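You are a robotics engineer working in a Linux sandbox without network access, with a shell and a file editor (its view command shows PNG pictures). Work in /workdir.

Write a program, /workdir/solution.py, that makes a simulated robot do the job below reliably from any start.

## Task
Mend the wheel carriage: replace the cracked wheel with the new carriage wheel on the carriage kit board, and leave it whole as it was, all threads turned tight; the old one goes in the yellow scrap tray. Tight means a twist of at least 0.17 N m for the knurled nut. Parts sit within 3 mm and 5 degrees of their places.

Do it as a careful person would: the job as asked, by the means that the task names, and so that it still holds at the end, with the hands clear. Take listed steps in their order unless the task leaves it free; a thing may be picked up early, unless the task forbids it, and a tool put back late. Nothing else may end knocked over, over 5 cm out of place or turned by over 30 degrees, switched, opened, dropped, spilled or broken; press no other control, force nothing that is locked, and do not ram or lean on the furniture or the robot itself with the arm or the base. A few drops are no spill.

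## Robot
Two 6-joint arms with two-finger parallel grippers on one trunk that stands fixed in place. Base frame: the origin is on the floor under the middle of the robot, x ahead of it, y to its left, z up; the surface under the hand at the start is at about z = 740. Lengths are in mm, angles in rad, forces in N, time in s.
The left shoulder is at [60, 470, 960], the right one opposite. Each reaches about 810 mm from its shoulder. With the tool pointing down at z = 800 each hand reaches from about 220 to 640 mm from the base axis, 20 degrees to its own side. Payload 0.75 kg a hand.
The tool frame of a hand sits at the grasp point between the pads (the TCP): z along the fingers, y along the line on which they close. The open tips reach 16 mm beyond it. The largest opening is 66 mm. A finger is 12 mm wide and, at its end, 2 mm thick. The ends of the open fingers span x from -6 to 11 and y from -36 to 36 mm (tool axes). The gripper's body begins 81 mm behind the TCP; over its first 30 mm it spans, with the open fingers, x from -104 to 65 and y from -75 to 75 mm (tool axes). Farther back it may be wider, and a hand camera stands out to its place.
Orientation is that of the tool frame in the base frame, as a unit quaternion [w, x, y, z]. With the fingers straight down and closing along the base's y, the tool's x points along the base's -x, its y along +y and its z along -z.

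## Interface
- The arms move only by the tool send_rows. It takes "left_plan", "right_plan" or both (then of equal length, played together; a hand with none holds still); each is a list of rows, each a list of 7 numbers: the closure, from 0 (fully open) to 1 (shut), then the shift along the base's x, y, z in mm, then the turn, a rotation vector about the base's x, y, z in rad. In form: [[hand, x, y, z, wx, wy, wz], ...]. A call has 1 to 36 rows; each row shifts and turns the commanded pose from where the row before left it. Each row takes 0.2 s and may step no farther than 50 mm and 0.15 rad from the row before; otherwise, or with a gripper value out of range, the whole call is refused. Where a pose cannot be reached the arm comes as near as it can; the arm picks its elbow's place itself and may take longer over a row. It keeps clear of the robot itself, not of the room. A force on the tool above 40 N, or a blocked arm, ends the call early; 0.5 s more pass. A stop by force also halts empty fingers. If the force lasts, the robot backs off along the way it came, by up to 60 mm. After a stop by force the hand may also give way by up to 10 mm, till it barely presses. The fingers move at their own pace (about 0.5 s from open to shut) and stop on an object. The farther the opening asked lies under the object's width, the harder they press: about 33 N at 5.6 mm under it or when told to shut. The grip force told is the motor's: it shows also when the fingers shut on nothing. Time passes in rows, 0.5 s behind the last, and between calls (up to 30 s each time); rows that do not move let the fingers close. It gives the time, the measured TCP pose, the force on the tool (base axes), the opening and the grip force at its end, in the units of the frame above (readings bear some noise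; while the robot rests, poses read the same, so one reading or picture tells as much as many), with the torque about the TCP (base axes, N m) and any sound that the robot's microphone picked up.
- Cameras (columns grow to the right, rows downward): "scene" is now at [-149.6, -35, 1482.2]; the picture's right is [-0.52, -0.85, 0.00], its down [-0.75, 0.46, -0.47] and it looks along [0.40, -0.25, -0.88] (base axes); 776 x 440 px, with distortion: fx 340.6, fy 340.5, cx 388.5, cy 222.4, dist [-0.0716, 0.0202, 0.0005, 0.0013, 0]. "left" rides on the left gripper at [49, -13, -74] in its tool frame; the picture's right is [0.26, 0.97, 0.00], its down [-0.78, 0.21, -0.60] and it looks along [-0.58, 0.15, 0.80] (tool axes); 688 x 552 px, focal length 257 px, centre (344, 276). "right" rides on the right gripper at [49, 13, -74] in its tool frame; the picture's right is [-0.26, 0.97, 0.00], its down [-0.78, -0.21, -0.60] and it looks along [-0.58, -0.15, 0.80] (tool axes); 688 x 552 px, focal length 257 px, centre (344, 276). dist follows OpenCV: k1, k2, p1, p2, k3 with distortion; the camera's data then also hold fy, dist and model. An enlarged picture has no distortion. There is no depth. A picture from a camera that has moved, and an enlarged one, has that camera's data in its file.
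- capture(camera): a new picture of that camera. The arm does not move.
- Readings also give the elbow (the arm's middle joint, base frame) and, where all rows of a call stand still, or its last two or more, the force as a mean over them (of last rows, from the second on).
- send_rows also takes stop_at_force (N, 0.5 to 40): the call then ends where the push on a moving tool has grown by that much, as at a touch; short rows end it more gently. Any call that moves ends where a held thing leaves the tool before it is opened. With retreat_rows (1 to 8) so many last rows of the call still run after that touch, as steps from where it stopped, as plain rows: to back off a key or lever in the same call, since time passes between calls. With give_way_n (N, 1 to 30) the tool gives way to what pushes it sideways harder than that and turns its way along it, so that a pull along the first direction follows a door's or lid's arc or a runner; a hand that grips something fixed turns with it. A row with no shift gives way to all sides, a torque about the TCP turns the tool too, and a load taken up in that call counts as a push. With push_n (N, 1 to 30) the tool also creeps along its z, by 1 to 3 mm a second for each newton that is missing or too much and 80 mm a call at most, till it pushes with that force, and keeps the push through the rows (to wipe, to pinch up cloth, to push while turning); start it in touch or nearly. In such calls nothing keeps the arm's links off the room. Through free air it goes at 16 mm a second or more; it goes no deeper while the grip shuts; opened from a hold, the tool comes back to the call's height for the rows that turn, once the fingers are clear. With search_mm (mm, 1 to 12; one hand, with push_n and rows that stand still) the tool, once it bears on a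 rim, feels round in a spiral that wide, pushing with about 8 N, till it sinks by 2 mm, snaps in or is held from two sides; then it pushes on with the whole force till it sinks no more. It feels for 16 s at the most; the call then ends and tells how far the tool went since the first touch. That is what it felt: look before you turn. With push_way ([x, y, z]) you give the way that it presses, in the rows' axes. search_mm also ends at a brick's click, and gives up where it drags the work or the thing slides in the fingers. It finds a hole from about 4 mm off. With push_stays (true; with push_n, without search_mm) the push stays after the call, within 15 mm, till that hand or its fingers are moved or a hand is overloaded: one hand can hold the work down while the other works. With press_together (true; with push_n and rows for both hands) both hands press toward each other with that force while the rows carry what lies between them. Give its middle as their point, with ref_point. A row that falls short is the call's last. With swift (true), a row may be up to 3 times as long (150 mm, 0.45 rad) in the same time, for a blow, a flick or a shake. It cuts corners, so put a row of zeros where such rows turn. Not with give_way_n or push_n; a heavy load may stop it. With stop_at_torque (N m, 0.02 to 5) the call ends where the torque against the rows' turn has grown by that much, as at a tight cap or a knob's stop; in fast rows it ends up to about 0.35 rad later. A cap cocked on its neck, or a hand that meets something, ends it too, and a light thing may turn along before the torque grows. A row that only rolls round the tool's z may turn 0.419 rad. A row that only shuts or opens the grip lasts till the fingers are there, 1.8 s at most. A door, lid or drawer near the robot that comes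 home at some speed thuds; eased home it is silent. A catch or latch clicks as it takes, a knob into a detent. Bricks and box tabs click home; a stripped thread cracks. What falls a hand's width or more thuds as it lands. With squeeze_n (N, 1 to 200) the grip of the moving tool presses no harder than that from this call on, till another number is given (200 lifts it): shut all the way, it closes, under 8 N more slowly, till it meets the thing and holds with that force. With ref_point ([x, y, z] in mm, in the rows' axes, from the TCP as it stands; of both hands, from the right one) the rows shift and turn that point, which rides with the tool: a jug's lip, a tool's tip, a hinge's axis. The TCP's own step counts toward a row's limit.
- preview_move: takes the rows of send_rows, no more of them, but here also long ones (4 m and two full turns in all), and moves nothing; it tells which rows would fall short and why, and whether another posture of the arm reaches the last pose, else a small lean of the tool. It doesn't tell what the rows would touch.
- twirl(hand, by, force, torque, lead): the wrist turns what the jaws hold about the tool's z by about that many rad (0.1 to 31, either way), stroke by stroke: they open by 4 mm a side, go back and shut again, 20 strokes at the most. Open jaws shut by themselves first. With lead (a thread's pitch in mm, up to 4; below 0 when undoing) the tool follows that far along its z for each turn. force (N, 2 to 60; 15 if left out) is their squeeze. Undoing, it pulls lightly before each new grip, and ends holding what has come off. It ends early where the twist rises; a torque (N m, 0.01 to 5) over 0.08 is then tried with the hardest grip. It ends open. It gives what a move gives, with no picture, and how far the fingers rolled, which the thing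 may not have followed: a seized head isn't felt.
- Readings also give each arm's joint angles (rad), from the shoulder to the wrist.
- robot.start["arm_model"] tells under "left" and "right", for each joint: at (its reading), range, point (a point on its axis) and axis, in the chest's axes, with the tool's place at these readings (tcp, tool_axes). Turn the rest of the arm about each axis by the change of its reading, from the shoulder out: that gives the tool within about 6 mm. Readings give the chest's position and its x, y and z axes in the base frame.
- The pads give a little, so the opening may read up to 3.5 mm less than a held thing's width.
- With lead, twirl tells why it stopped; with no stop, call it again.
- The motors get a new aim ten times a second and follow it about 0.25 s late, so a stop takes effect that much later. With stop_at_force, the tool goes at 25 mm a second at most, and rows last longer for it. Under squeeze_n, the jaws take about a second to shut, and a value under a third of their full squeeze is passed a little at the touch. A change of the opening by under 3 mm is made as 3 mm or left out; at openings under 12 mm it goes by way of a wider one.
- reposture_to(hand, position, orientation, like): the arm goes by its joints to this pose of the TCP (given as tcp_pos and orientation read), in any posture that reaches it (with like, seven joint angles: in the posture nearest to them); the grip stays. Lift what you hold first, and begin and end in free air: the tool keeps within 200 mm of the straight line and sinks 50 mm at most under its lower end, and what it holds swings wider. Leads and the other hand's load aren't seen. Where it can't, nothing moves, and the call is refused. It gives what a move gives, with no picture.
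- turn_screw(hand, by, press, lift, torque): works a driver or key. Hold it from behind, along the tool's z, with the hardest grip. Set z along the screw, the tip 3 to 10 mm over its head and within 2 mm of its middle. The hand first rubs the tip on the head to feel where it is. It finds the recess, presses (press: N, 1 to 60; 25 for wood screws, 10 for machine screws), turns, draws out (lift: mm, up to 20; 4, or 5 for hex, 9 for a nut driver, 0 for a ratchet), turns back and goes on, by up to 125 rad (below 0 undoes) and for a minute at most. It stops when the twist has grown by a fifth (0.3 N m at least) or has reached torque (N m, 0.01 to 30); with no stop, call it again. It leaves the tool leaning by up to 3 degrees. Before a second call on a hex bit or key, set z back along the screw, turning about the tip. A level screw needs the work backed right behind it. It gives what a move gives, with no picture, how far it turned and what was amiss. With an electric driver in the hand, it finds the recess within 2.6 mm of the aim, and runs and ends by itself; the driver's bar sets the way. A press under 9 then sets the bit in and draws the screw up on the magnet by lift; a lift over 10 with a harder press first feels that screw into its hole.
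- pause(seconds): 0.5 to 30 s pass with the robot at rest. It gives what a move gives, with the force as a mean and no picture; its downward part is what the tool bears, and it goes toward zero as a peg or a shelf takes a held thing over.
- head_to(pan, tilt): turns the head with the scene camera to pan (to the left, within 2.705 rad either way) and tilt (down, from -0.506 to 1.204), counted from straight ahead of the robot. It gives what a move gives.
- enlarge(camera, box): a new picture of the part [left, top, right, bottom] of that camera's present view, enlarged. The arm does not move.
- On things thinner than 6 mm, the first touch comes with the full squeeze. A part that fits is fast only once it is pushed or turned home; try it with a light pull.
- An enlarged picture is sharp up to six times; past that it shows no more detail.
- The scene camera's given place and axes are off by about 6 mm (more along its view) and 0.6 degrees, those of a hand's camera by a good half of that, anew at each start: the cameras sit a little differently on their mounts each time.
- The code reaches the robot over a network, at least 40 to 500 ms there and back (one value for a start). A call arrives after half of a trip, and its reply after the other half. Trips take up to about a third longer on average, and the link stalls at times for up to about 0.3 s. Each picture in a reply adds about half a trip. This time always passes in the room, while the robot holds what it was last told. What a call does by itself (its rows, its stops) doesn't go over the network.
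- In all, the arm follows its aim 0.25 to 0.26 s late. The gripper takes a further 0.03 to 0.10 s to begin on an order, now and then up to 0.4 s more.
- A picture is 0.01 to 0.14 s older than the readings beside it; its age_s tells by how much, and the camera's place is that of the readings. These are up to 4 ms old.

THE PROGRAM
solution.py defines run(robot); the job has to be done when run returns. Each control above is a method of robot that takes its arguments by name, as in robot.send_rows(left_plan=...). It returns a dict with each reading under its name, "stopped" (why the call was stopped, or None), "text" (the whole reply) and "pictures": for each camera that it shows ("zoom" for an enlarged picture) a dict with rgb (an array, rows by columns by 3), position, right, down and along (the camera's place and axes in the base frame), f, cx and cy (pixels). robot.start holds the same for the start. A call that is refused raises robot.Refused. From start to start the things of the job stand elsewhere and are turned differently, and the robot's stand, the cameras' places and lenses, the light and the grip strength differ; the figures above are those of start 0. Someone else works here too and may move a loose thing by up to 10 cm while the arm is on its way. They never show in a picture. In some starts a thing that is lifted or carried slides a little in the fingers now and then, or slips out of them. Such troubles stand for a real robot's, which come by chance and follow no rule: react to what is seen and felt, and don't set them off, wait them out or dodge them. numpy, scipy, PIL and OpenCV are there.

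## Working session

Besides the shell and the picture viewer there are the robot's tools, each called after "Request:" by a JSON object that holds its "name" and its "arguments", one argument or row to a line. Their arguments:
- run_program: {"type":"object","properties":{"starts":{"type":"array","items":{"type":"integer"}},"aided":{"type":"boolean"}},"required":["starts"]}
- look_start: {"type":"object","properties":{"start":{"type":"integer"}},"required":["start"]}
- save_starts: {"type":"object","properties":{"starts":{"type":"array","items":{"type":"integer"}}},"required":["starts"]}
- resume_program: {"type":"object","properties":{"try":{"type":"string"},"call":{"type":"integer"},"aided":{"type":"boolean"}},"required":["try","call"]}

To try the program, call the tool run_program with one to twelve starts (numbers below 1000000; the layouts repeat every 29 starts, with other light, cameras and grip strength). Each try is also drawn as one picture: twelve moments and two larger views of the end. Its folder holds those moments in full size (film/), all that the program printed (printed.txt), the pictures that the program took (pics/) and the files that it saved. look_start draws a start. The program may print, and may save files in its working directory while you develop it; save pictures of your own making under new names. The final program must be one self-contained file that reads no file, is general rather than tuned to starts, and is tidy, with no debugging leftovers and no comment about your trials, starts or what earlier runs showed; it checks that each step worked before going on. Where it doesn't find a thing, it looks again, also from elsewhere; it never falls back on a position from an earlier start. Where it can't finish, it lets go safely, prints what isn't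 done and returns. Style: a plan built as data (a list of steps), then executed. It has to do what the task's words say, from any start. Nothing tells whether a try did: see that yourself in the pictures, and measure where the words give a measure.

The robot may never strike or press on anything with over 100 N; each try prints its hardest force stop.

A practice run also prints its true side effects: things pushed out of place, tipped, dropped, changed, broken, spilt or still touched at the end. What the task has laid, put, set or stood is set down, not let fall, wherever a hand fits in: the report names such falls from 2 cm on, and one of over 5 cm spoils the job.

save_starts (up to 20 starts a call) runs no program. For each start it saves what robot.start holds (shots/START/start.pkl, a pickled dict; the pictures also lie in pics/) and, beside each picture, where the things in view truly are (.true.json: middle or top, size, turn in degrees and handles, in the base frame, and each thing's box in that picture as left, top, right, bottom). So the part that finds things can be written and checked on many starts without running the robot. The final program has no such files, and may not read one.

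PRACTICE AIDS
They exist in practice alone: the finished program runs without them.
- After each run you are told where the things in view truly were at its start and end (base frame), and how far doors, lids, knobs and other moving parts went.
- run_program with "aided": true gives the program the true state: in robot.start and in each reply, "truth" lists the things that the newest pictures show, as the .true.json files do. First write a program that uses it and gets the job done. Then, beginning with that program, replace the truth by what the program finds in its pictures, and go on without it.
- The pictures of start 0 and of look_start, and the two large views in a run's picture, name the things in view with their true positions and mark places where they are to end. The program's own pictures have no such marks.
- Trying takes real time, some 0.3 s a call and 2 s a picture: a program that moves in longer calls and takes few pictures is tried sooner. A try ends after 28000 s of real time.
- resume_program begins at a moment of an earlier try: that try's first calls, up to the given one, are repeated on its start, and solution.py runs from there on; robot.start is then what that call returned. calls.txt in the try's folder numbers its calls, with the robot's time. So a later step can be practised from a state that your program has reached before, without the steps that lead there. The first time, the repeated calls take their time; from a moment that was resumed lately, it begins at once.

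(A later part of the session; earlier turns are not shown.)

```bash
cd /workdir && cat src/e_bench.py src/f_hands.py
```

```text
# ---------------------------------------------------------------- where things are

def footprint(name):
    length, breadth = PARTS[name].half
    return np.array([(i * length, j * breadth, 0) for i in np.linspace(-1, 1, 7) for j in np.linspace(-1, 1, 5)])


def oblong(name):
    return PARTS[name].half[0] > PARTS[name].half[1]


class Bench:
    """The board, the poses of the things lying on it, and those of the parts on the carriage in its frame."""

    def __init__(self):
        self.board, self.board_half, self.places, self.heading_known = None, None, {}, set()
        self.seats = {"first nut": (*STUDS[0], NUT_SEAT), "second nut": (*STUDS[1], NUT_SEAT),
                      "cover": (0, 0, COVER_SEAT),
                      "cracked wheel": (*PINS[0], WHEEL_SEAT), "new wheel": (*PINS[0], WHEEL_SEAT)}
        self.fitted = {name: pose(seat) for name, seat in self.seats.items() if name != "new wheel"}

    def place(self, name):
        return self.places["carriage"] @ self.fitted[name] if name in self.fitted else self.places[name]

    def on_carriage(self, frame):
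        return at(inverse(self.places["carriage"]), frame[:3, 3])

    def on_post(self, name, frame):
        """Whether a thing at this pose is a part with its post through it."""
        return (name in self.seats and norm((self.on_carriage(frame) - self.seats[name])[:2]) < 12
                and self.on_carriage(frame)[2] < PARTS[name].post - 2)

    def forget(self, name):
        self.fitted.pop(name, None)
        self.places.pop(name, None)

    def note(self, name, frame):
        """Note that a thing stays at this pose, on its post or loose."""
        self.forget(name)
        if self.on_post(name, frame):
            x, y, z = self.seats[name]
            self.fitted[name] = pose((x, y, z if name == "cover" else self.on_carriage(frame)[2]))
        else:
            self.places[name] = flat(frame)

    def kind(self, name, blank=None):
        """How a thing looks at present; the blank part of the carriage only hides what is behind it."""
        if name != "carriage":
            return PARTS[name].kind

        def shapes_of(*parts):
            return [shape._replace(contrast=None) if part == blank else shape for part in parts if part in self.fitted
                    for shape in placed(PARTS[part].kind.shapes, *self.fitted[part][:3, 3])]

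        if "cover" in self.fitted:
            return Kind(shapes_of(*NUTS, "cover") + PLATE.shapes,
                        [("red", COVER.colours[0][1] + [0, 0, COVER_SEAT]), *PLATE.colours], "bare", HALF_TURN)
        sound = [WHEEL.shapes[0], Shape(TYRE, None, True)]
        wheels = [shape for pin in PINS if pin != self.seats["new wheel"][:2]
                  for shape in placed(sound, *pin, WHEEL_SEAT)]
        return Kind(POSTS + SPACERS + wheels + shapes_of("cracked wheel", "new wheel") + PLATE.shapes,
                    PLATE.colours, "bare", HALF_TURN)

    def lookalikes(self, name):
        """The poses and shapes of whatever could be taken for this part."""
        skipped = {name, "peg", "carriage", "tray" if name == "cracked wheel" else name}
        rest = copy(self)
        rest.fitted = {part: frame for part, frame in self.fitted.items() if part != name}
        small = [shape for shape in rest.kind("carriage").shapes if np.ptp(shape.points[:, 0]) < 26]
        return [(self.places["carriage"], small),
                *((frame, PARTS[other].kind.shapes) for other, frame in self.places.items() if other not in skipped)]

    def gap(self, name, points):
        """How far points lie from a thing, seen from above; below zero within it."""
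        beyond = np.abs(at(inverse(self.places[name]), points)[..., :2]) - PARTS[name].half
        return norm(np.maximum(beyond, 0)) + np.minimum(beyond.max(axis=-1), 0)

    def inset(self, points):
        """How far inside the board's rim points lie."""
        return (self.board_half - np.abs(at(inverse(self.board), points)[..., :2])).min(axis=-1)

    def apart(self, name, points):
        """Whether points are clear of the other things, so that this one could lie there."""
        others = set(self.places) - {name, "peg", "tray" if name == "cracked wheel" else name}
        return np.all([self.inset(points) > -70] + [self.gap(other, points) > 6 for other in others], axis=0)

    def ground(self, name, point):
        """The height at which a thing would lie at a point."""
        if name == "cracked wheel" and self.gap("tray", point) < 0:
            return BOARD + TRAY_FLOOR
        return BOARD if self.inset(point) > -5 else TABLE

    def bears(self, name, point):
        """Whether there is something for a thing to lie on at a point."""
        return abs(point[2] - self.ground(name, point)) < 7 or self.gap("carriage", point) < 5

    def tallest(self, points, without):
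        return max([PARTS[name].height for name in self.places
                    if name != without and self.gap(name, points).min() < 18], default=0)

    def room(self, points, without):
        """How far the nearest of some points is from anything that stands as high."""
        return min(np.where(points[:, 2] < BOARD + PARTS[name].height + 3, self.gap(name, points), 99).min()
                   for name in self.places if name != without)

    def free_spot(self, name, near, arms, reach, handles=((0, 0, 0),), turns=(0,)):
        """The cost and pose of the best spot on the board near a pose, where these arms reach the thing's handles."""
        spots, choices = square([*near[:2, 3], BOARD], 45, 6.0).reshape(-1, 1, 3), []
        for angle in turns:
            turned = spun(yaw_of(near) + angle)
            outline, room = spots + at(turned, footprint(name)), 22 if oblong(name) else 32
            lacks = [room - self.gap(other, outline) for other in self.places if other != name]
            lacks += [22 - self.inset(outline)] + [arm.span(spots + at(turned, handles)) - reach for arm in arms]
            cost = sum(np.maximum(lack.max(axis=1) + 3, 3) ** 2 - 9 for lack in lacks)
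            cost += norm(spots[:, 0, :2] - near[:2, 3]) + 30 * abs(angle)
            choices.append((cost.min(), pose(spots[np.argmin(cost), 0]) @ turned))
        return min(choices, key=lambda choice: choice[0])


# ---------------------------------------------------------------- looking, taking and putting

HAND_BOX, SCENE_BOX = [124, 30, 564, 383], [218, 125, 558, 318]
HEAD_POSES = [(-0.08, 0.93), (-0.25, 0.98), (0.1, 0.98)]
FIRST_SOUGHT = ["carriage", "tray", "new wheel"]
CLEARANCE = 11.0
LOOSE = (20, 20, 10, 0.08, 0.08, 0.3)
LYING = (8, 8, 3, 0.015, 0.015, 0.2)
HELD = (4, 4, 4, 0.03, 0.03, 0.1)
ON_POST = (0.6, 0.6, 2, 0.005, 0.005, 0.1)


def merit(sighting):
    return sighting.score * sighting.edges


class Hands:
    """The robot at the bench: one arm works at a time, the other is parked."""

    def __init__(self, robot):
        self.robot, self.bench = robot, Bench()
        self.arms = [Arm(robot, side) for side in ("left", "right")]
        self.arm, self.held, self.grasp, self.askew = None, None, None, False
        self.first_image, self.viewing_roll = None, 0.0

    def place(self, name):
        return self.arm.tool @ self.grasp if name == self.held else self.bench.place(name)

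    def height(self, name):
        """How high a part's foot is on the carriage."""
        return self.bench.on_carriage(self.place(name))[2]

    def nearest(self, frame):
        return min(self.arms, key=lambda arm: arm.span(frame[:3, 3]))

    def park(self, arm):
        if arm.tool[2, 3] < BOARD + 115:
            arm.glide(raised(arm.tool, BOARD + 125 - arm.tool[2, 3]))
        arm.reposture(pointing_down([250, np.sign(arm.shoulder[1]) * 400, 1000], np.pi))

    def use(self, arm):
        if self.arm not in (None, arm):
            self.park(self.arm)
        self.arm = arm
        if not arm.calibrated:
            self.calibrate()

    def overview(self, pan, tilt):
        self.robot.head_to(pan=pan, tilt=tilt)
        picture = self.robot.enlarge(camera="scene", box=SCENE_BOX)["pictures"]["zoom"]
        axes = turn(turn_of(np.array([picture["right"], picture["down"], picture["along"]]).T))
        return View(picture, pose(picture["position"], axes))

    def survey(self):
        """Park the arms and see from the head where the loose things are."""
        for arm in self.arms:
            self.park(arm)
        bench, first = self.bench, "peg" not in self.bench.places
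        for pan, tilt in HEAD_POSES:
            view = self.overview(pan, tilt)
            if self.first_image is None:
                self.first_image = view.image
            if first:
                bench.board, bench.board_half = view.wooden_rectangle(np.array([420, -40, BOARD]))
            loose = FIRST_SOUGHT if first else [name for name in bench.places if name != "peg"]
            missing = [name for name in loose if not self.spot(view, name)]
            if not missing:
                break
        if set(missing) - set(bench.places):
            raise Trouble(f"the {missing[0]} is not in sight")
        if first:
            bench.places["peg"] = bench.places["new wheel"]

    def spot(self, view, name):
        """Find a thing in the head's picture; a better measured pose that agrees with it is kept."""
        bench, kind, known = self.bench, self.bench.kind(name), self.bench.places.get(name)
        height = known[2, 3] if known is not None else BOARD + PEG_SEAT * (name == "new wheel")
        found = view.search(kind, np.r_[bench.board[:2, 3], height], 380, lambda spots: bench.apart(name, spots))
        away = lambda place: 0 if known is None else norm((place - known)[:2, 3])
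        self.robot.say('spot', name, [('%.2f' % s, p[:2, 3].round().tolist()) for s, p in found])
        places = [place for score, place in found if score > max(0.75 * found[0][0], kind.least - 0.05)]
        if places and (known is None or min(map(away, places)) > 22):
            bench.places[name] = places[0] if known is None else aligned(min(places, key=away), known)
        return bool(places)

    def look(self):
        arm = self.arm
        picture = self.robot.enlarge(camera=arm.side, box=HAND_BOX)["pictures"]["zoom"]
        if arm.mount is None:
            view = View(picture, MOUNTS[arm.side])
            fits = [view.fit(pose(shift), finger_shapes(arm.gap, 1), (5, 5, 5, 0.002, 0.002, 0.002), 6)
                    for shift in [(0, 0, 0), (0, 4, 0), (0, -4, 0), (-3, 0, 5), (3, 0, -5)]]
            arm.mount = inverse(max(fits, key=lambda fit: fit.score).frame) @ MOUNTS[arm.side]
        view = View(picture, arm.tool @ arm.mount)
        view.hide(arm.tool, finger_shapes(arm.gap))
        self.notes = []
        if self.held:
            fit = self.fit(view, self.held, self.place(self.held), HELD)
            if fit.score > 0.35:
                self.grasp = inverse(arm.tool) @ fit.frame
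            self.askew = fit.score <= 0.35
            view.hide(self.place(self.held), PARTS[self.held].kind.shapes if self.held != "carriage" else [])
        return view

    def fit(self, view, name, guess, spread, blank=None):
        shapes = self.bench.kind(name, blank).shapes
        fit = view.fit(guess, shapes, spread, 4)
        if fit.score < 0.65:
            fit = max(fit, view.fit(guess, shapes, 2 * np.array(spread), 10),
                      *(view.fit(guess, shapes, spread, 3, aside) for aside in ring(2.5, 0, count=4)), key=merit)
        self.notes.extend([name, '%.2f/%d' % (fit.score, fit.edges), (fit.frame - guess)[:3, 3], np.degrees(turn_of(fit.frame[:3, :3] @ guess[:3, :3].T)).round(1)])
        return fit

    def measure(self, view, name, guess, spread, blank=None):
        fit = self.fit(view, name, guess, spread, blank)
        if fit.score < 0.35:
            self.robot.say('see FAILED', *self.notes)
            raise Trouble(f"the {name} is not where it should be")
        return fit.frame

    def overhead(self, place, roll=0.0):
        """A pose for looking at a place from above; without roll the camera is on the shoulder's side."""
        arm = self.arm
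        spot = arm.shoulder + (place - arm.shoulder) * np.clip(arm.span(place) + 15, 250, 565) / arm.span(place)
        return pointing_down([*spot[:2], BOARD + 125], arm.yaw_for(place, roll))

    def pick_out(self, view, name, spread, least=0.5):
        """The best sighting of a thing within a hand's width of where it was."""
        bench, kind, place = self.bench, self.bench.kind(name), self.bench.places[name]
        guesses = [flat(place)]
        score, guess = view.search(kind, place[:3, 3], 105, lambda spots: bench.apart(name, spots))[0]
        if score > kind.least:
            guesses += [raised(guess, z) for z in (-spread[2] / 2, spread[2] / 2)]
            drop, eye = bench.ground(name, guess[:3, 3]) - guess[2, 3], guess[:3, 3] - view.frame[:3, 3]
            guesses += [pose(eye * drop / eye[2]) @ guess] * int(abs(drop) > 3)
        guesses = [guess @ spun(yaw) for guess in guesses for yaw in np.arange(4 if oblong(name) else 1) * np.pi / 2]
        if name in bench.heading_known:
            guesses = [guess for guess in guesses if guess[:3, 0] @ place[:3, 0] > 0.5]
        fits = [view.fit(guess, kind.shapes, spread, 6) for guess in guesses]
        if max(fits, key=merit).score < 0.65:
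            fits += [self.fit(view, name, guess, spread) for guess in guesses]
        best = max(fits, key=merit)
        if oblong(name) and name not in bench.heading_known:
            best = max(best, view.fit(best.frame @ spun(np.pi), kind.shapes, spread, 4), key=merit)
        self.robot.say('pick', name, '%.2f' % score, np.array([f.score for f in fits]), best.edges, best.frame[:3, 3], 'moved', (best.frame - place)[:3, 3], 'yaw %.1f' % np.degrees(yaw_of(best.frame)))
        if best.score < least or best.edges < 30:
            raise Trouble(f"the {name} is not where it was")
        return best.frame

    def refresh(self, view):
        """Follow those loose parts that a picture clearly shows elsewhere than they were."""
        bench = self.bench
        for name in [name for name in bench.seats if name in bench.places]:
            with suppress(Trouble):
                frame = flat(self.pick_out(view, name, LYING, least=0.75))
                if norm((frame - bench.places[name])[:2, 3]) > 12:
                    self.robot.say('REFRESHED', name, frame[:3, 3], bench.places[name][:3, 3])
                    bench.places[name] = frame

    def calibrate(self):
        """Correct the arm's readings by two sightings of a thing that stands level on the board."""
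        arm, bench, tools, frames = self.arm, self.bench, [], []
        name = min(("carriage", "tray"), key=lambda name: max(arm.span(self.place(name)[:3, 3]), 650))
        for side in (-40, 40):
            place = self.place(name)[:3, 3]
            self.travel(self.overhead(place + np.cross([0, 0, side / arm.span(place)], place - arm.shoulder)))
            frames.append(self.pick_out(self.look(), name, LOOSE))
            tools.append(arm.tool[:3, 3])
            bench.places[name] = level([*frames[-1][:2, 3], BOARD], yaw_of(frames[-1]))
        tilt = turn(np.cross(np.mean(frames, axis=0)[:3, 2], [0, 0, 1]))
        offsets = [tilt @ (frame[:3, 3] - tool) for frame, tool in zip(frames, tools)]
        moved, seen = complex(*(tools[1] - tools[0])[:2]), complex(*(offsets[0] - offsets[1])[:2])
        spin = np.angle(moved / seen) if abs(moved - seen) < 15 else 0.0
        place = tools[1] + turn([0, 0, spin]) @ offsets[1]
        arm.skew = turn([0, 0, spin]) @ tilt @ arm.skew
        arm.shift[2] += BOARD - place[2]
        arm.calibrated = True
        bench.places[name] = level([*place[:2], BOARD], yaw_of(frames[1]) + spin)
        self.robot.say('calibrate', arm.side, name, np.degrees(turn_of(arm.skew)), arm.shift, abs(moved), abs(seen), place, np.degrees(yaw_of(frames[1]) + spin), self.robot.tr('plate'))

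    def find(self, name, stand=None):
        """Look for a thing from overhead or from the pose that stand gives, and follow it if it was moved."""
        whole = "carriage" if name in self.bench.fitted else name
        for _ in range(3):
            before = self.bench.places[whole]
            self.travel(stand() if stand else self.overhead(self.place(name)[:3, 3], self.viewing_roll))
            view = self.look()
            self.bench.places[whole] = flat(self.pick_out(view, whole, LYING))
            if norm((self.bench.places[whole] - before)[:2, 3]) < 25:
                break
        self.refresh(view)
        return view

    def see(self, name=None):
        """Measure from nearby how the held thing sits in the fingers, and where another is."""
        view, bench = self.look(), self.bench
        if name in bench.fitted:
            blank = None if name in ("cover", "cracked wheel") else name
            carriage = self.measure(view, "carriage", flat(bench.places["carriage"]), LYING, blank)
            bench.places["carriage"] = carriage
            if blank:
                guess = carriage @ pose((*bench.seats[name][:2], bench.fitted[name][2, 3]))
                bench.fitted[name] = inverse(carriage) @ self.measure(view, name, guess, ON_POST)
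            self.notes += ['local', bench.fitted[name][:3, 3]]
        elif name:
            bench.places[name] = self.measure(view, name, flat(bench.places[name]), LYING)
            if self.held: self.notes += ['local', bench.on_carriage(self.place(self.held))]
        self.robot.say('see', *self.notes)

    def travel(self, goal):
        """Go over what stands on the way, to goal or as far above it as that takes."""
        arm, below = self.arm, TIP + (PARTS[self.held].tips if self.held else 0)
        if self.held and oblong(self.held):
            swept = np.linspace(*(at(tool @ self.grasp, footprint(self.held)) for tool in (arm.tool, goal)), 20)
        else:
            swept = np.linspace(arm.tool[:3, 3], goal[:3, 3], 20)[:, None] + ring(15, 0, count=8)
        height = BOARD + self.bench.tallest(swept, self.held) + 8 + below
        if arm.tool[2, 3] < height - 3:
            arm.glide(raised(arm.tool, height - arm.tool[2, 3]))
        if arm.adrift:
            arm.glide(raised(arm.tool, 20))
            arm.reposture(arm.tool)
        arm.glide(raised(goal, max(0, height - goal[2, 3])))

    def grip_pose(self, name, roll=0.0):
        """The tool's pose for gripping a thing; a round one is gripped with the last joint at roll."""
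        arm, place = self.arm, self.place(name)
        yaw = arm.yaw_for(place[:3, 3], roll)
        if name in UPENDED.values():
            yaw += np.clip(wrap(yaw_of(place) - yaw), -STROKE, STROKE)
        elif oblong(name):
            yaw += wrap(2 * (yaw_of(place) - yaw)) / 2
        return arm.stance(at(place, [0, 0, PARTS[name].tips]), yaw)

    def roomy_roll(self, name):
        """The angle of the last joint that leaves the open fingers room round a loose, round thing."""
        if oblong(name) or name in self.bench.fitted or self.arm.span(self.place(name)[:3, 3]) > FULL_REACH:
            return 0.0
        fingers = np.vstack([np.linspace(*np.split(body.points, 2), 12).reshape(-1, 3)
                             for body in finger_shapes(self.arm.opening)])
        room = lambda roll: self.bench.room(at(self.grip_pose(name, roll), fingers), name)
        return max(np.linspace(-1.5, 1.5, 13), key=lambda roll: min(room(roll), 10) - abs(roll))

    def close_in(self, name, roll=None):
        """Bring the open fingers round a thing."""
        arm = self.arm
        arm.opening = PARTS[name].width + CLEARANCE
        self.find(name)
        roll = self.roomy_roll(name) if roll is None else roll
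        self.robot.say('roll', roll)
        above = lambda: raised(self.grip_pose(name, roll), 22)
        self.travel(above())
        arm.reach(above(), 2.0)
        self.see(name)
        if norm((above() - arm.tool)[:2, 3]) > 2:
            arm.reach(above(), 1.5)
        arm.reach(self.grip_pose(name, roll), 1.2, pace=8)
        self.centre_on(name, roll)

    def centre_on(self, name, roll):
        self.see(name)
        goal = self.grip_pose(name, roll)
        miss = (goal - self.arm.tool)[:3, 3]
        if tilt_of(self.arm.tool @ inverse(goal)) > 0.018:
            self.robot.say('straighten')
            self.arm.reach(goal, 1.2, pace=8)
        elif norm(miss) > 1.2:
            self.arm.nudge(miss)

    def pinch(self, name):
        arm, width = self.arm, PARTS[name].width
        self.grasp = inverse(arm.tool) @ self.place(name)
        self.grasp[1, 3] = 0
        arm.grip(0)
        self.robot.say('pinch', name, self.arm.gap, self.grasp[:3, 3])
        if not -4 < arm.gap - width < 2:
            arm.grip(max(width, arm.gap) + CLEARANCE)
            raise Trouble(f"the fingers did not close on the {name}")
        self.held, arm.held_gap = name, arm.gap
        self.bench.forget(name)

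    def release(self):
        name = self.held
        self.bench.note(name, self.place(name))
        self.held = None
        self.arm.grip(PARTS[name].width + CLEARANCE)

    def lift(self):
        """Lift the held thing off its post or off the board."""
        height = self.place(self.held)[2, 3] - BOARD
        self.arm.nudge(np.array([0, 0, max(PARTS[self.held].post + 6 - height if height > 6 else 0, 10)]), free=False)
        self.see()

    def take(self, name):
        self.close_in(name)
        if name == "new wheel" and self.bench.gap("peg", self.place(name)[:3, 3]) < 20:
            self.bench.places["peg"] = self.place(name)
        self.pinch(name)
        self.lift()

    def hand_for(self, place, roll=0.0):
        """The tool's pose that brings the held thing to place."""
        arm = self.arm
        if oblong(self.held):
            return place @ inverse(self.grasp)
        axes = arm.stance(place[:3, 3], arm.yaw_for(place[:3, 3], roll))[:3, :3]
        if tilt_of(self.grasp) > 0.08 and arm.span(place[:3, 3]) < FULL_REACH:
            axes = turn(np.cross(axes @ self.grasp[:3, 2], [0, 0, 1])) @ axes
        return pose(place[:3, 3] - axes @ self.grasp[:3, 3], axes)

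    def lower(self, height):
        """Go down till the held thing's foot bears on something at this height."""
        for _ in range(5):
            above = self.place(self.held)[2, 3] - height
            if above > 0.5:
                self.arm.nudge(np.array([0, 0, -min(above + 1.5, 10)]), free=False)
            if above - (self.place(self.held)[2, 3] - height) < 1:
                break

    def put(self, place):
        """Set the held thing down."""
        arm, name = self.arm, self.held
        self.travel(raised(self.hand_for(place), 8))
        self.see()
        arm.reach(raised(self.hand_for(place), 7), 2.5)
        self.lower(place[2, 3])
        self.robot.say('put', name, (self.place(name) - place)[:3, 3], arm.force)
        self.release()
        self.bench.places[name][2, 3] = place[2, 3]
        arm.nudge(np.array([0, 0, 20.0]))

    def set_down(self, near, arms, reach, turns=(0,)):
        """Put the held thing on a free spot near a pose, after a look at what lies round it."""
        def choose():
            return self.bench.free_spot(self.held, near, arms, reach, turns=turns)[1]

        self.travel(raised(self.hand_for(choose()), 8 if self.held == "carriage" else 40))
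        self.refresh(self.look())
        self.put(choose())

    def start_on(self, roll, offset):
        """Bring the held part over its post, give or take offset, and feel it onto the tip; tell whether it went on."""
        arm, bench, name = self.arm, self.bench, self.held
        post, hiding = PARTS[name].post, oblong(name)

        def target(z, aside=0.0):
            return bench.places["carriage"] @ pose(np.r_[bench.seats[name][:2], z] + offset + [0, aside, 0])

        sightings = []
        for aside in (-35, 35) if hiding else (0,):
            self.find("carriage", lambda: self.hand_for(target(STUD_TOP + 8, aside), roll))
            sightings.append(bench.places["carriage"])
        if norm((sightings[0] - sightings[-1])[:3, 3]) < 5:
            bench.places["carriage"] = flat(np.mean(sightings, axis=0))
        self.travel(self.hand_for(target(post + 5), roll))
        arm.reach(self.hand_for(target(post + 5), roll), 1.5)
        for _ in range(10):
            self.see(None if hiding else "carriage")
            if self.askew:
                raise Trouble(f"the {name} sits askew in the fingers")
            miss, above = (target(post + 3) - self.place(name))[:3, 3], self.height(name) - post
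            spin = wrap(yaw_of(target(0)) - yaw_of(self.place(name))) * hiding
            self.robot.say('miss', miss, '%.2f' % np.degrees(spin), 'above %.1f' % above, 'tilt %.1f' % np.degrees(tilt_of(self.place(name))))
            if above < -2.5:
                return True
            if above > 0 and norm(miss[:2]) + 48 * abs(spin) > 1.0:
                arm.nudge(miss, spin, free=False)
                continue
            if above > 1:
                arm.nudge(np.r_[miss[:2], -above], spin, free=False)
            arm.press(5)
        return False

    def slip_on(self, height, roll=0.0):
        """Lower the held part over its post till it rests at this height on the carriage."""
        name = self.held
        for offset in (np.zeros(3), *ring(1.8, 0, count=5)[::-1]):
            if self.start_on(roll, offset):
                self.lower(self.bench.places["carriage"][2, 3] + height)
                self.arm.press(4)
                self.arm.press(0)
                self.see(None if oblong(name) else "carriage")
                self.robot.say('lowered', self.height(name), self.arm.force)
                if abs(self.height(name) - height) < 4.5:
                    return
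            self.lift()
            if tilt_of(self.grasp) > 0.15:
                break
        raise Trouble(f"the {name} does not go on")
```

```bash
cd /workdir && cat src/g_job.py
```

```text
# ---------------------------------------------------------------- the job

WRENCH, NUT_FREE, TIGHT = 0.47, 39.0, 0.2
PERCHES = [TABLE, BOARD, BOARD + WHEEL_SEAT, BOARD + NUT_SEAT, BOARD + STUD_TOP]
HANDLES = [(*stud, 0) for stud in STUDS]


class Job(Hands):
    """The steps of the job; each may be begun again from wherever it broke off."""

    home = worker = None

    def look_round(self, _):
        self.survey()

    def draw_near(self, name):
        """Choose the arm for the work and move the carriage to where it reaches both nuts with ease."""
        bench = self.bench
        self.use(self.worker or self.nearest(self.place(name)))
        self.find(name)
        place = bench.places[name]
        able = [arm for arm in self.arms if arm is self.arm or arm.span(place[:3, 3]) < FULL_REACH]
        spots = {arm: bench.free_spot(name, place, [arm], EASY_REACH, HANDLES) for arm in able}
        if self.worker is None:
            self.home = place
            handy = self.nearest(self.place("new wheel"))
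            self.worker = min(able, key=lambda arm: spots[arm][0] + 50 * (arm is not handy))
        self.use(self.worker)
        self.robot.say('worker', self.worker.side, spots[self.worker][0], self.home[:3, 3], spots[self.worker][1][:3, 3])
        if spots[self.worker][0] > 15:
            self.take(name)
            self.put(spots[self.worker][1])
            self.see(name)

    def set_aside(self):
        name, aside = self.held, pose((0, np.sign(self.arm.shoulder[1]) * 60, 0))
        turns = (0, -0.4, 0.4, -0.8, 0.8) if oblong(name) else (0,)
        self.set_down(aside @ self.place(name), [self.arm], EASY_REACH + 10, turns)
        self.see(name)

    def wrench(self, way, **options):
        """Turn the held nut a little and slowly, with the carriage pressed on the board so that it stays."""
        arm = self.arm
        arm.press(6)
        stopped = arm.roll(arm.aim[5] + way * WRENCH, 0.06, **options)["stopped"]
        self.robot.say('wrenched', '%.2f' % arm.joints[5], arm.force, arm.torque, options, bool(stopped))
        return bool(stopped)

    def stroke(self, way, warily=False):
        """Turn the held nut as far as the wrist goes; tell whether it stuck."""
        arm = self.arm
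        arm.press(7 if warily else 3)
        stopped = arm.roll(way * STROKE, 0.16 if warily else 0.41, stop_at_torque=0.12)["stopped"]
        self.robot.say('rolled', '%.2f' % arm.joints[5], arm.force, arm.torque)
        return bool(stopped)

    def regrip(self, way):
        arm, name = self.arm, self.held
        arm.press(0)
        self.release()
        if arm.adrift:
            self.close_in(name, -way * STROKE)
        else:
            arm.roll(-way * STROKE)
            self.centre_on(name, -way * STROKE)
        self.robot.say(self.robot.tr('plate', 'nut'))

    def comes_off(self, name):
        """Pull lightly on the held nut, and tell whether it has left its thread."""
        arm = self.arm
        arm.press(0)
        start = arm.tool[2, 3]
        for _ in range(3):
            if arm.tool[2, 3] < start + 5:
                arm.nudge(np.array([0, 0, 7.0]), free=False)
        self.see("carriage")
        if self.height(name) > NUT_FREE + 2.5:
            return True
        self.lower(self.place(name)[2, 3] + start - arm.tool[2, 3])
        return False

    def take_off_nut(self, name):
        self.use(self.worker)
        if name not in self.bench.fitted:
            return self.find(name)
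        self.close_in(name, STROKE)
        stuck = True
        for stroke in range(16):
            height = self.height(name)
            self.pinch(name)
            if stuck and height < NUT_SEAT + 2.5:
                self.wrench(-1)
            stuck = self.stroke(-1)
            if (height > NUT_FREE - 0.9 or stroke >= 6) and self.comes_off(name):
                self.lift()
                return self.set_aside()
            self.regrip(-1)
        raise Trouble(f"the {name} does not come off")

    def take_off(self, name):
        self.use(self.worker)
        if name not in self.bench.fitted:
            return self.find(name)
        self.take(name)
        self.set_aside()

    def single_out_wheel(self, name):
        """Tell the cracked wheel from the sound ones by its pale, chipped tyre."""
        bench = self.bench
        self.use(self.worker)
        view = self.find(name)
        tyres = [at(bench.places[name], ring(10.3, WHEEL_SEAT + 11, pin)) for pin in PINS]
        darkness = colour_classes(view.sample(view.pixels(tyres)))["dark"].mean(axis=1)
        self.robot.say('dark', darkness)
        if np.diff(np.sort(darkness))[0] < 0.2:
            raise Trouble("no wheel looks cracked")
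        bench.seats["cracked wheel"] = bench.seats["new wheel"] = (*PINS[np.argmin(darkness)], WHEEL_SEAT)
        bench.fitted["cracked wheel"] = pose(bench.seats["cracked wheel"])
        bench.heading_known.add(name)

    def pass_to(self, arm):
        """Get the held part level into that arm's fingers, if need be by way of the board."""
        name = self.held
        if arm is not self.arm or tilt_of(self.grasp) > 0.1:
            self.set_down(self.place(name), [self.arm, arm], FULL_REACH - 8)
            self.use(arm)
            self.take(name)

    def fetch(self, name):
        self.use(self.arm_for(self.place(name), FULL_REACH))
        self.take(name)
        self.pass_to(self.worker)

    def arm_for(self, frame, reach):
        """The working arm if a pose is within this reach of it, else the nearer one."""
        return self.worker if self.worker.span(frame[:3, 3]) < reach else self.nearest(frame)

    def scrap(self, name):
        bench = self.bench

        def floor():
            tray = bench.places["tray"][:3, 3]
            return pose(tray + (self.arm.shoulder - tray) * [1, 1, 0] * 8 / self.arm.span(tray) + [0, 0, TRAY_FLOOR])

        if bench.gap("tray", self.place(name)[:3, 3]) > 0:
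            self.use(self.arm_for(self.place(name), FULL_REACH))
            self.take(name)
            self.pass_to(self.arm_for(self.place("tray"), FULL_REACH + 70))
            self.find("tray", lambda: self.hand_for(raised(floor(), 36)))
            self.put(floor())
        view = self.find("tray")
        score = view.search(IN_TRAY, floor()[:3, 3], 55, lambda spots: bench.gap("tray", spots) < -8)[0][0]
        self.robot.say('in tray', score)
        if score < 0.3:
            raise Trouble(f"the {name} is not in the tray")
        bench.forget(name)

    def put_on(self, name):
        if name not in self.bench.fitted:
            self.fetch(name)
            self.slip_on(self.bench.seats[name][2])
            self.release()
            self.arm.nudge(np.array([0, 0, 22.0]))
        else:
            self.use(self.worker)
            self.find(name)
        self.see(name)

    def put_on_nut(self, name):
        if name in self.bench.fitted:
            self.use(self.worker)
            self.close_in(name, -STROKE)
            self.pinch(name)
        else:
            self.fetch(name)
            self.slip_on(NUT_FREE, -STROKE)
        for stroke in range(14):
            stuck = self.stroke(1, warily=stroke >= 6 or self.height(name) < NUT_SEAT + 2)
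            self.regrip(1)
            if stuck and self.height(name) < NUT_SEAT + 2:
                return
            self.pinch(name)
        raise Trouble(f"the {name} does not run down")

    def tighten(self, name):
        """Turn a nut till the fingers slip on it, then prove the twist that it bears."""
        self.use(self.worker)
        if norm((self.arm.tool - self.grip_pose(name))[:3, 3]) > 5:
            self.close_in(name, -STROKE)
        for _ in range(4):
            for _ in range(2):
                self.pinch(name)
                self.wrench(1)
                self.regrip(1)
            self.pinch(name)
            if self.wrench(1, stop_at_torque=TIGHT):
                self.arm.press(0)
                return self.release()
            self.regrip(1)
        raise Trouble(f"the {name} does not bear {TIGHT} N m")

    def put_back(self, name):
        """Stand the carriage where it stood."""
        self.use(self.worker)
        self.find(name)
        home = aligned(self.home, self.place(name))
        moved = inverse(home) @ self.place(name)
        if norm(moved[:2, 3]) > 12 or abs(yaw_of(moved)) > 0.15:
            self.take(name)
            self.put(home)
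            self.see(name)

    def check_and_leave(self, _):
        self.use(self.worker)
        for nut in NUTS:
            self.find(nut)
            self.arm.grip(FULL_GAP)
            self.see(nut)
            self.robot.say('final', nut, self.height(nut))
            if self.height(nut) > NUT_SEAT + 3:
                raise Trouble(f"the {nut} is not down on the cover")
        self.park(self.arm)

    def let_go(self):
        """Free the hand of what it holds."""
        name = self.held
        if name and (self.arm.gap < 5 or self.bench.on_post(name, self.place(name))):
            self.release()
            if name in self.bench.places:
                self.bench.places[name][2, 3] = BOARD
        elif name:
            self.lift()
            self.set_aside()

    def suspect_places(self):
        """A test for places where the head's picture has changed since the start, or that it cannot see into."""
        bench, view = self.bench, self.overview(*HEAD_POSES[0])
        mask = (cv2.blur(np.abs(view.image - self.first_image).max(axis=2), (7, 7)) > 22).astype(np.uint8)
        for name in ("carriage", "tray", "peg"):
            view.paint(mask, at(bench.places[name], slab(*PARTS[name].half, 0, PARTS[name].height)), 1)
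        unchanged = 1 - cv2.dilate(mask, np.ones((29, 29)))
        return lambda points: view.shows(view.pixels(points), unchanged) & (bench.inset(points) > -100)

    def sightings(self, view, name, middle, allowed, guesses=()):
        """The score, name and pose of whatever looks like a lost part near middle, on whatever it may lie."""
        bench, kind = self.bench, PARTS[name].kind
        kind = kind._replace(ground="not " + kind.colours[0][0])
        found = [guess for z in PERCHES for score, guess in view.search(kind, np.r_[middle[:2], z], 105, allowed)
                 if score > kind.least - 0.15]
        fits = [view.fit(guess @ spun(yaw), kind.shapes, LYING, 5)
                for guess in (*guesses, *found) for yaw in (0, np.pi)[:1 + oblong(name)]]
        fits = [fit for fit in fits if fit.edges > 30 and bench.bears(name, fit.frame[:3, 3])
                and view.shows(view.pixels(at(fit.frame, kind.shapes[-1].points))[None], view.hidden).mean() > 0.85]
        self.robot.say('sight', name, middle.round(), [('%.2f/%d' % (f.score, f.edges), f.frame[:3, 3].round().tolist()) for f in sorted(fits, key=lambda f: f.score)[-2:]])
        return [(fit.score, name, fit.frame) for fit in fits]

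    def hunt(self, name, last):
        """Look for a part with the hands' cameras: where the head saw it, where it was, then wherever it could be."""
        bench, allowed = self.bench, self.suspect_places()
        grid = square(bench.board[:3, 3], 90, 5.0)
        points = grid[allowed(grid)]
        tiles = (points[:, :2] // 130) @ [1, 100]
        spots = [spot for spot in (self.place(name)[:3, 3], last[:3, 3]) if allowed(spot[None, None])]
        middles = [points[tiles == tile].mean(axis=0) for tile in set(tiles)]
        for spot in sorted(middles, key=lambda middle: norm(middle - last[:3, 3])):
            spots += [spot] * all(norm((spot - other)[:2]) > 50 for other in spots)
        seat = bench.places["carriage"] @ pose(bench.seats[name])
        best = (0.54, None, None)
        for spot, roll in product(spots, (0.0, 1.0, -1.0)):
            self.use(self.arm_for(pose(spot), FULL_REACH + 100))
            self.travel(self.overhead(spot, roll))
            view = self.look()
            for frame, shapes in bench.lookalikes(name):
                view.hide(frame, shapes)
            found = self.sightings(view, name, spot, allowed, [seat, raised(seat, NUT_FREE - NUT_SEAT), flat(last)])
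            if name in UPENDED:
                view.hide(bench.places["carriage"], bench.kind("carriage").shapes)
                found += self.sightings(view, UPENDED[name], spot, allowed)
            best = max([best, *found], key=lambda sighting: sighting[0])
            if best[0] > 0.8:
                break
        if best[1] == name:
            bench.note(name, best[2])
        elif best[1]:
            self.lay_flat(name, best[2])

    def lay_flat(self, name, frame):
        """Move a part that stands on its rim to a free spot, and tip it onto its underside with the finger tips."""
        bench, alias = self.bench, UPENDED[name]
        bench.note(alias, frame)
        self.use(self.arm_for(frame, FULL_REACH))
        self.take(alias)
        view, held = self.look(), self.place(alias)
        fit = max((self.fit(view, alias, held @ way, HELD) for way in (pose(), level((-4, 0, 0), np.pi))), key=merit)
        self.grasp = inverse(self.arm.tool) @ fit.frame
        self.set_down(fit.frame, [self.arm], EASY_REACH - 20)
        self.see(alias)
        frame, yaw = self.place(alias), yaw_of(self.arm.tool)
        start, end = (self.arm.stance(at(frame, [x, 0, 19]), yaw) for x in (-26, 10))
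        self.arm.grip(4)
        self.travel(raised(start, 20))
        self.arm.reach(start, 1.5, pace=8)
        self.arm.glide(end, pace=3, free=False)
        self.arm.grip(PARTS[name].width + CLEARANCE)
        bench.forget(alias)
        bench.note(name, frame @ pose((15, 0, 0)))

    def recover(self, name):
        """Empty the hand and see anew where things are, most closely the one of the step that failed."""
        self.let_go()
        self.bench.forget(UPENDED.get(name))
        last = self.place(name) if name in self.bench.seats else None
        self.survey()
        if last is not None:
            self.hunt(name, last)
            self.use(self.worker)
            with suppress(Trouble):
                self.find("carriage")

    def give_up(self):
        """Put down what the hand holds, at worst right where it is, and take the arms away."""
        with suppress(Exception):
            self.let_go()
        if self.held:
            with suppress(Exception):
                self.lower(TABLE)
                self.release()
        for arm in self.arms:
            with suppress(Exception):
                self.park(arm)


# ---------------------------------------------------------------- the plan

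Step = namedtuple("Step", "title action thing")
PLAN = [Step("survey the board", Job.look_round, "board"),
        Step("bring the carriage within reach", Job.draw_near, "carriage"),
        Step("take off the first nut", Job.take_off_nut, "first nut"),
        Step("take off the second nut", Job.take_off_nut, "second nut"),
        Step("take off the cover", Job.take_off, "cover"),
        Step("single out the cracked wheel", Job.single_out_wheel, "carriage"),
        Step("put the cracked wheel in the scrap tray", Job.scrap, "cracked wheel"),
        Step("fit the new wheel", Job.put_on, "new wheel"),
        Step("put the cover back", Job.put_on, "cover"),
        Step("put the first nut back", Job.put_on_nut, "first nut"),
        Step("tighten the first nut", Job.tighten, "first nut"),
        Step("put the second nut back", Job.put_on_nut, "second nut"),
        Step("tighten the second nut", Job.tighten, "second nut"),
        Step("stand the carriage where it stood", Job.put_back, "carriage"),
        Step("look the work over and take the hands away", Job.check_and_leave, "carriage")]
VIEWING_ROLLS = (0.0, 0.0, 0.8, -0.8, 1.4, -1.4)


def carry_out(job, step):
    """Try a step, looking from other sides when it keeps failing; tell whether it worked."""
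    for attempt, roll in enumerate(VIEWING_ROLLS):
        job.viewing_roll = roll
        try:
            if attempt:
                job.recover(step.thing)
            step.action(job, step.thing)
            return True
        except Exception as trouble:
            job.robot.say('TROUBLE', trouble)
            print(f"Trying to {step.title}: {trouble}")
    return False


def run(robot):
    job = Job(robot)
    for done, step in enumerate(PLAN):
        if not carry_out(job, step):
            job.give_up()
            print("Not done:", "; ".join(left.title for left in PLAN[done:]))
            return
    print("The carriage is mended and the cracked wheel lies in the scrap tray.")
```

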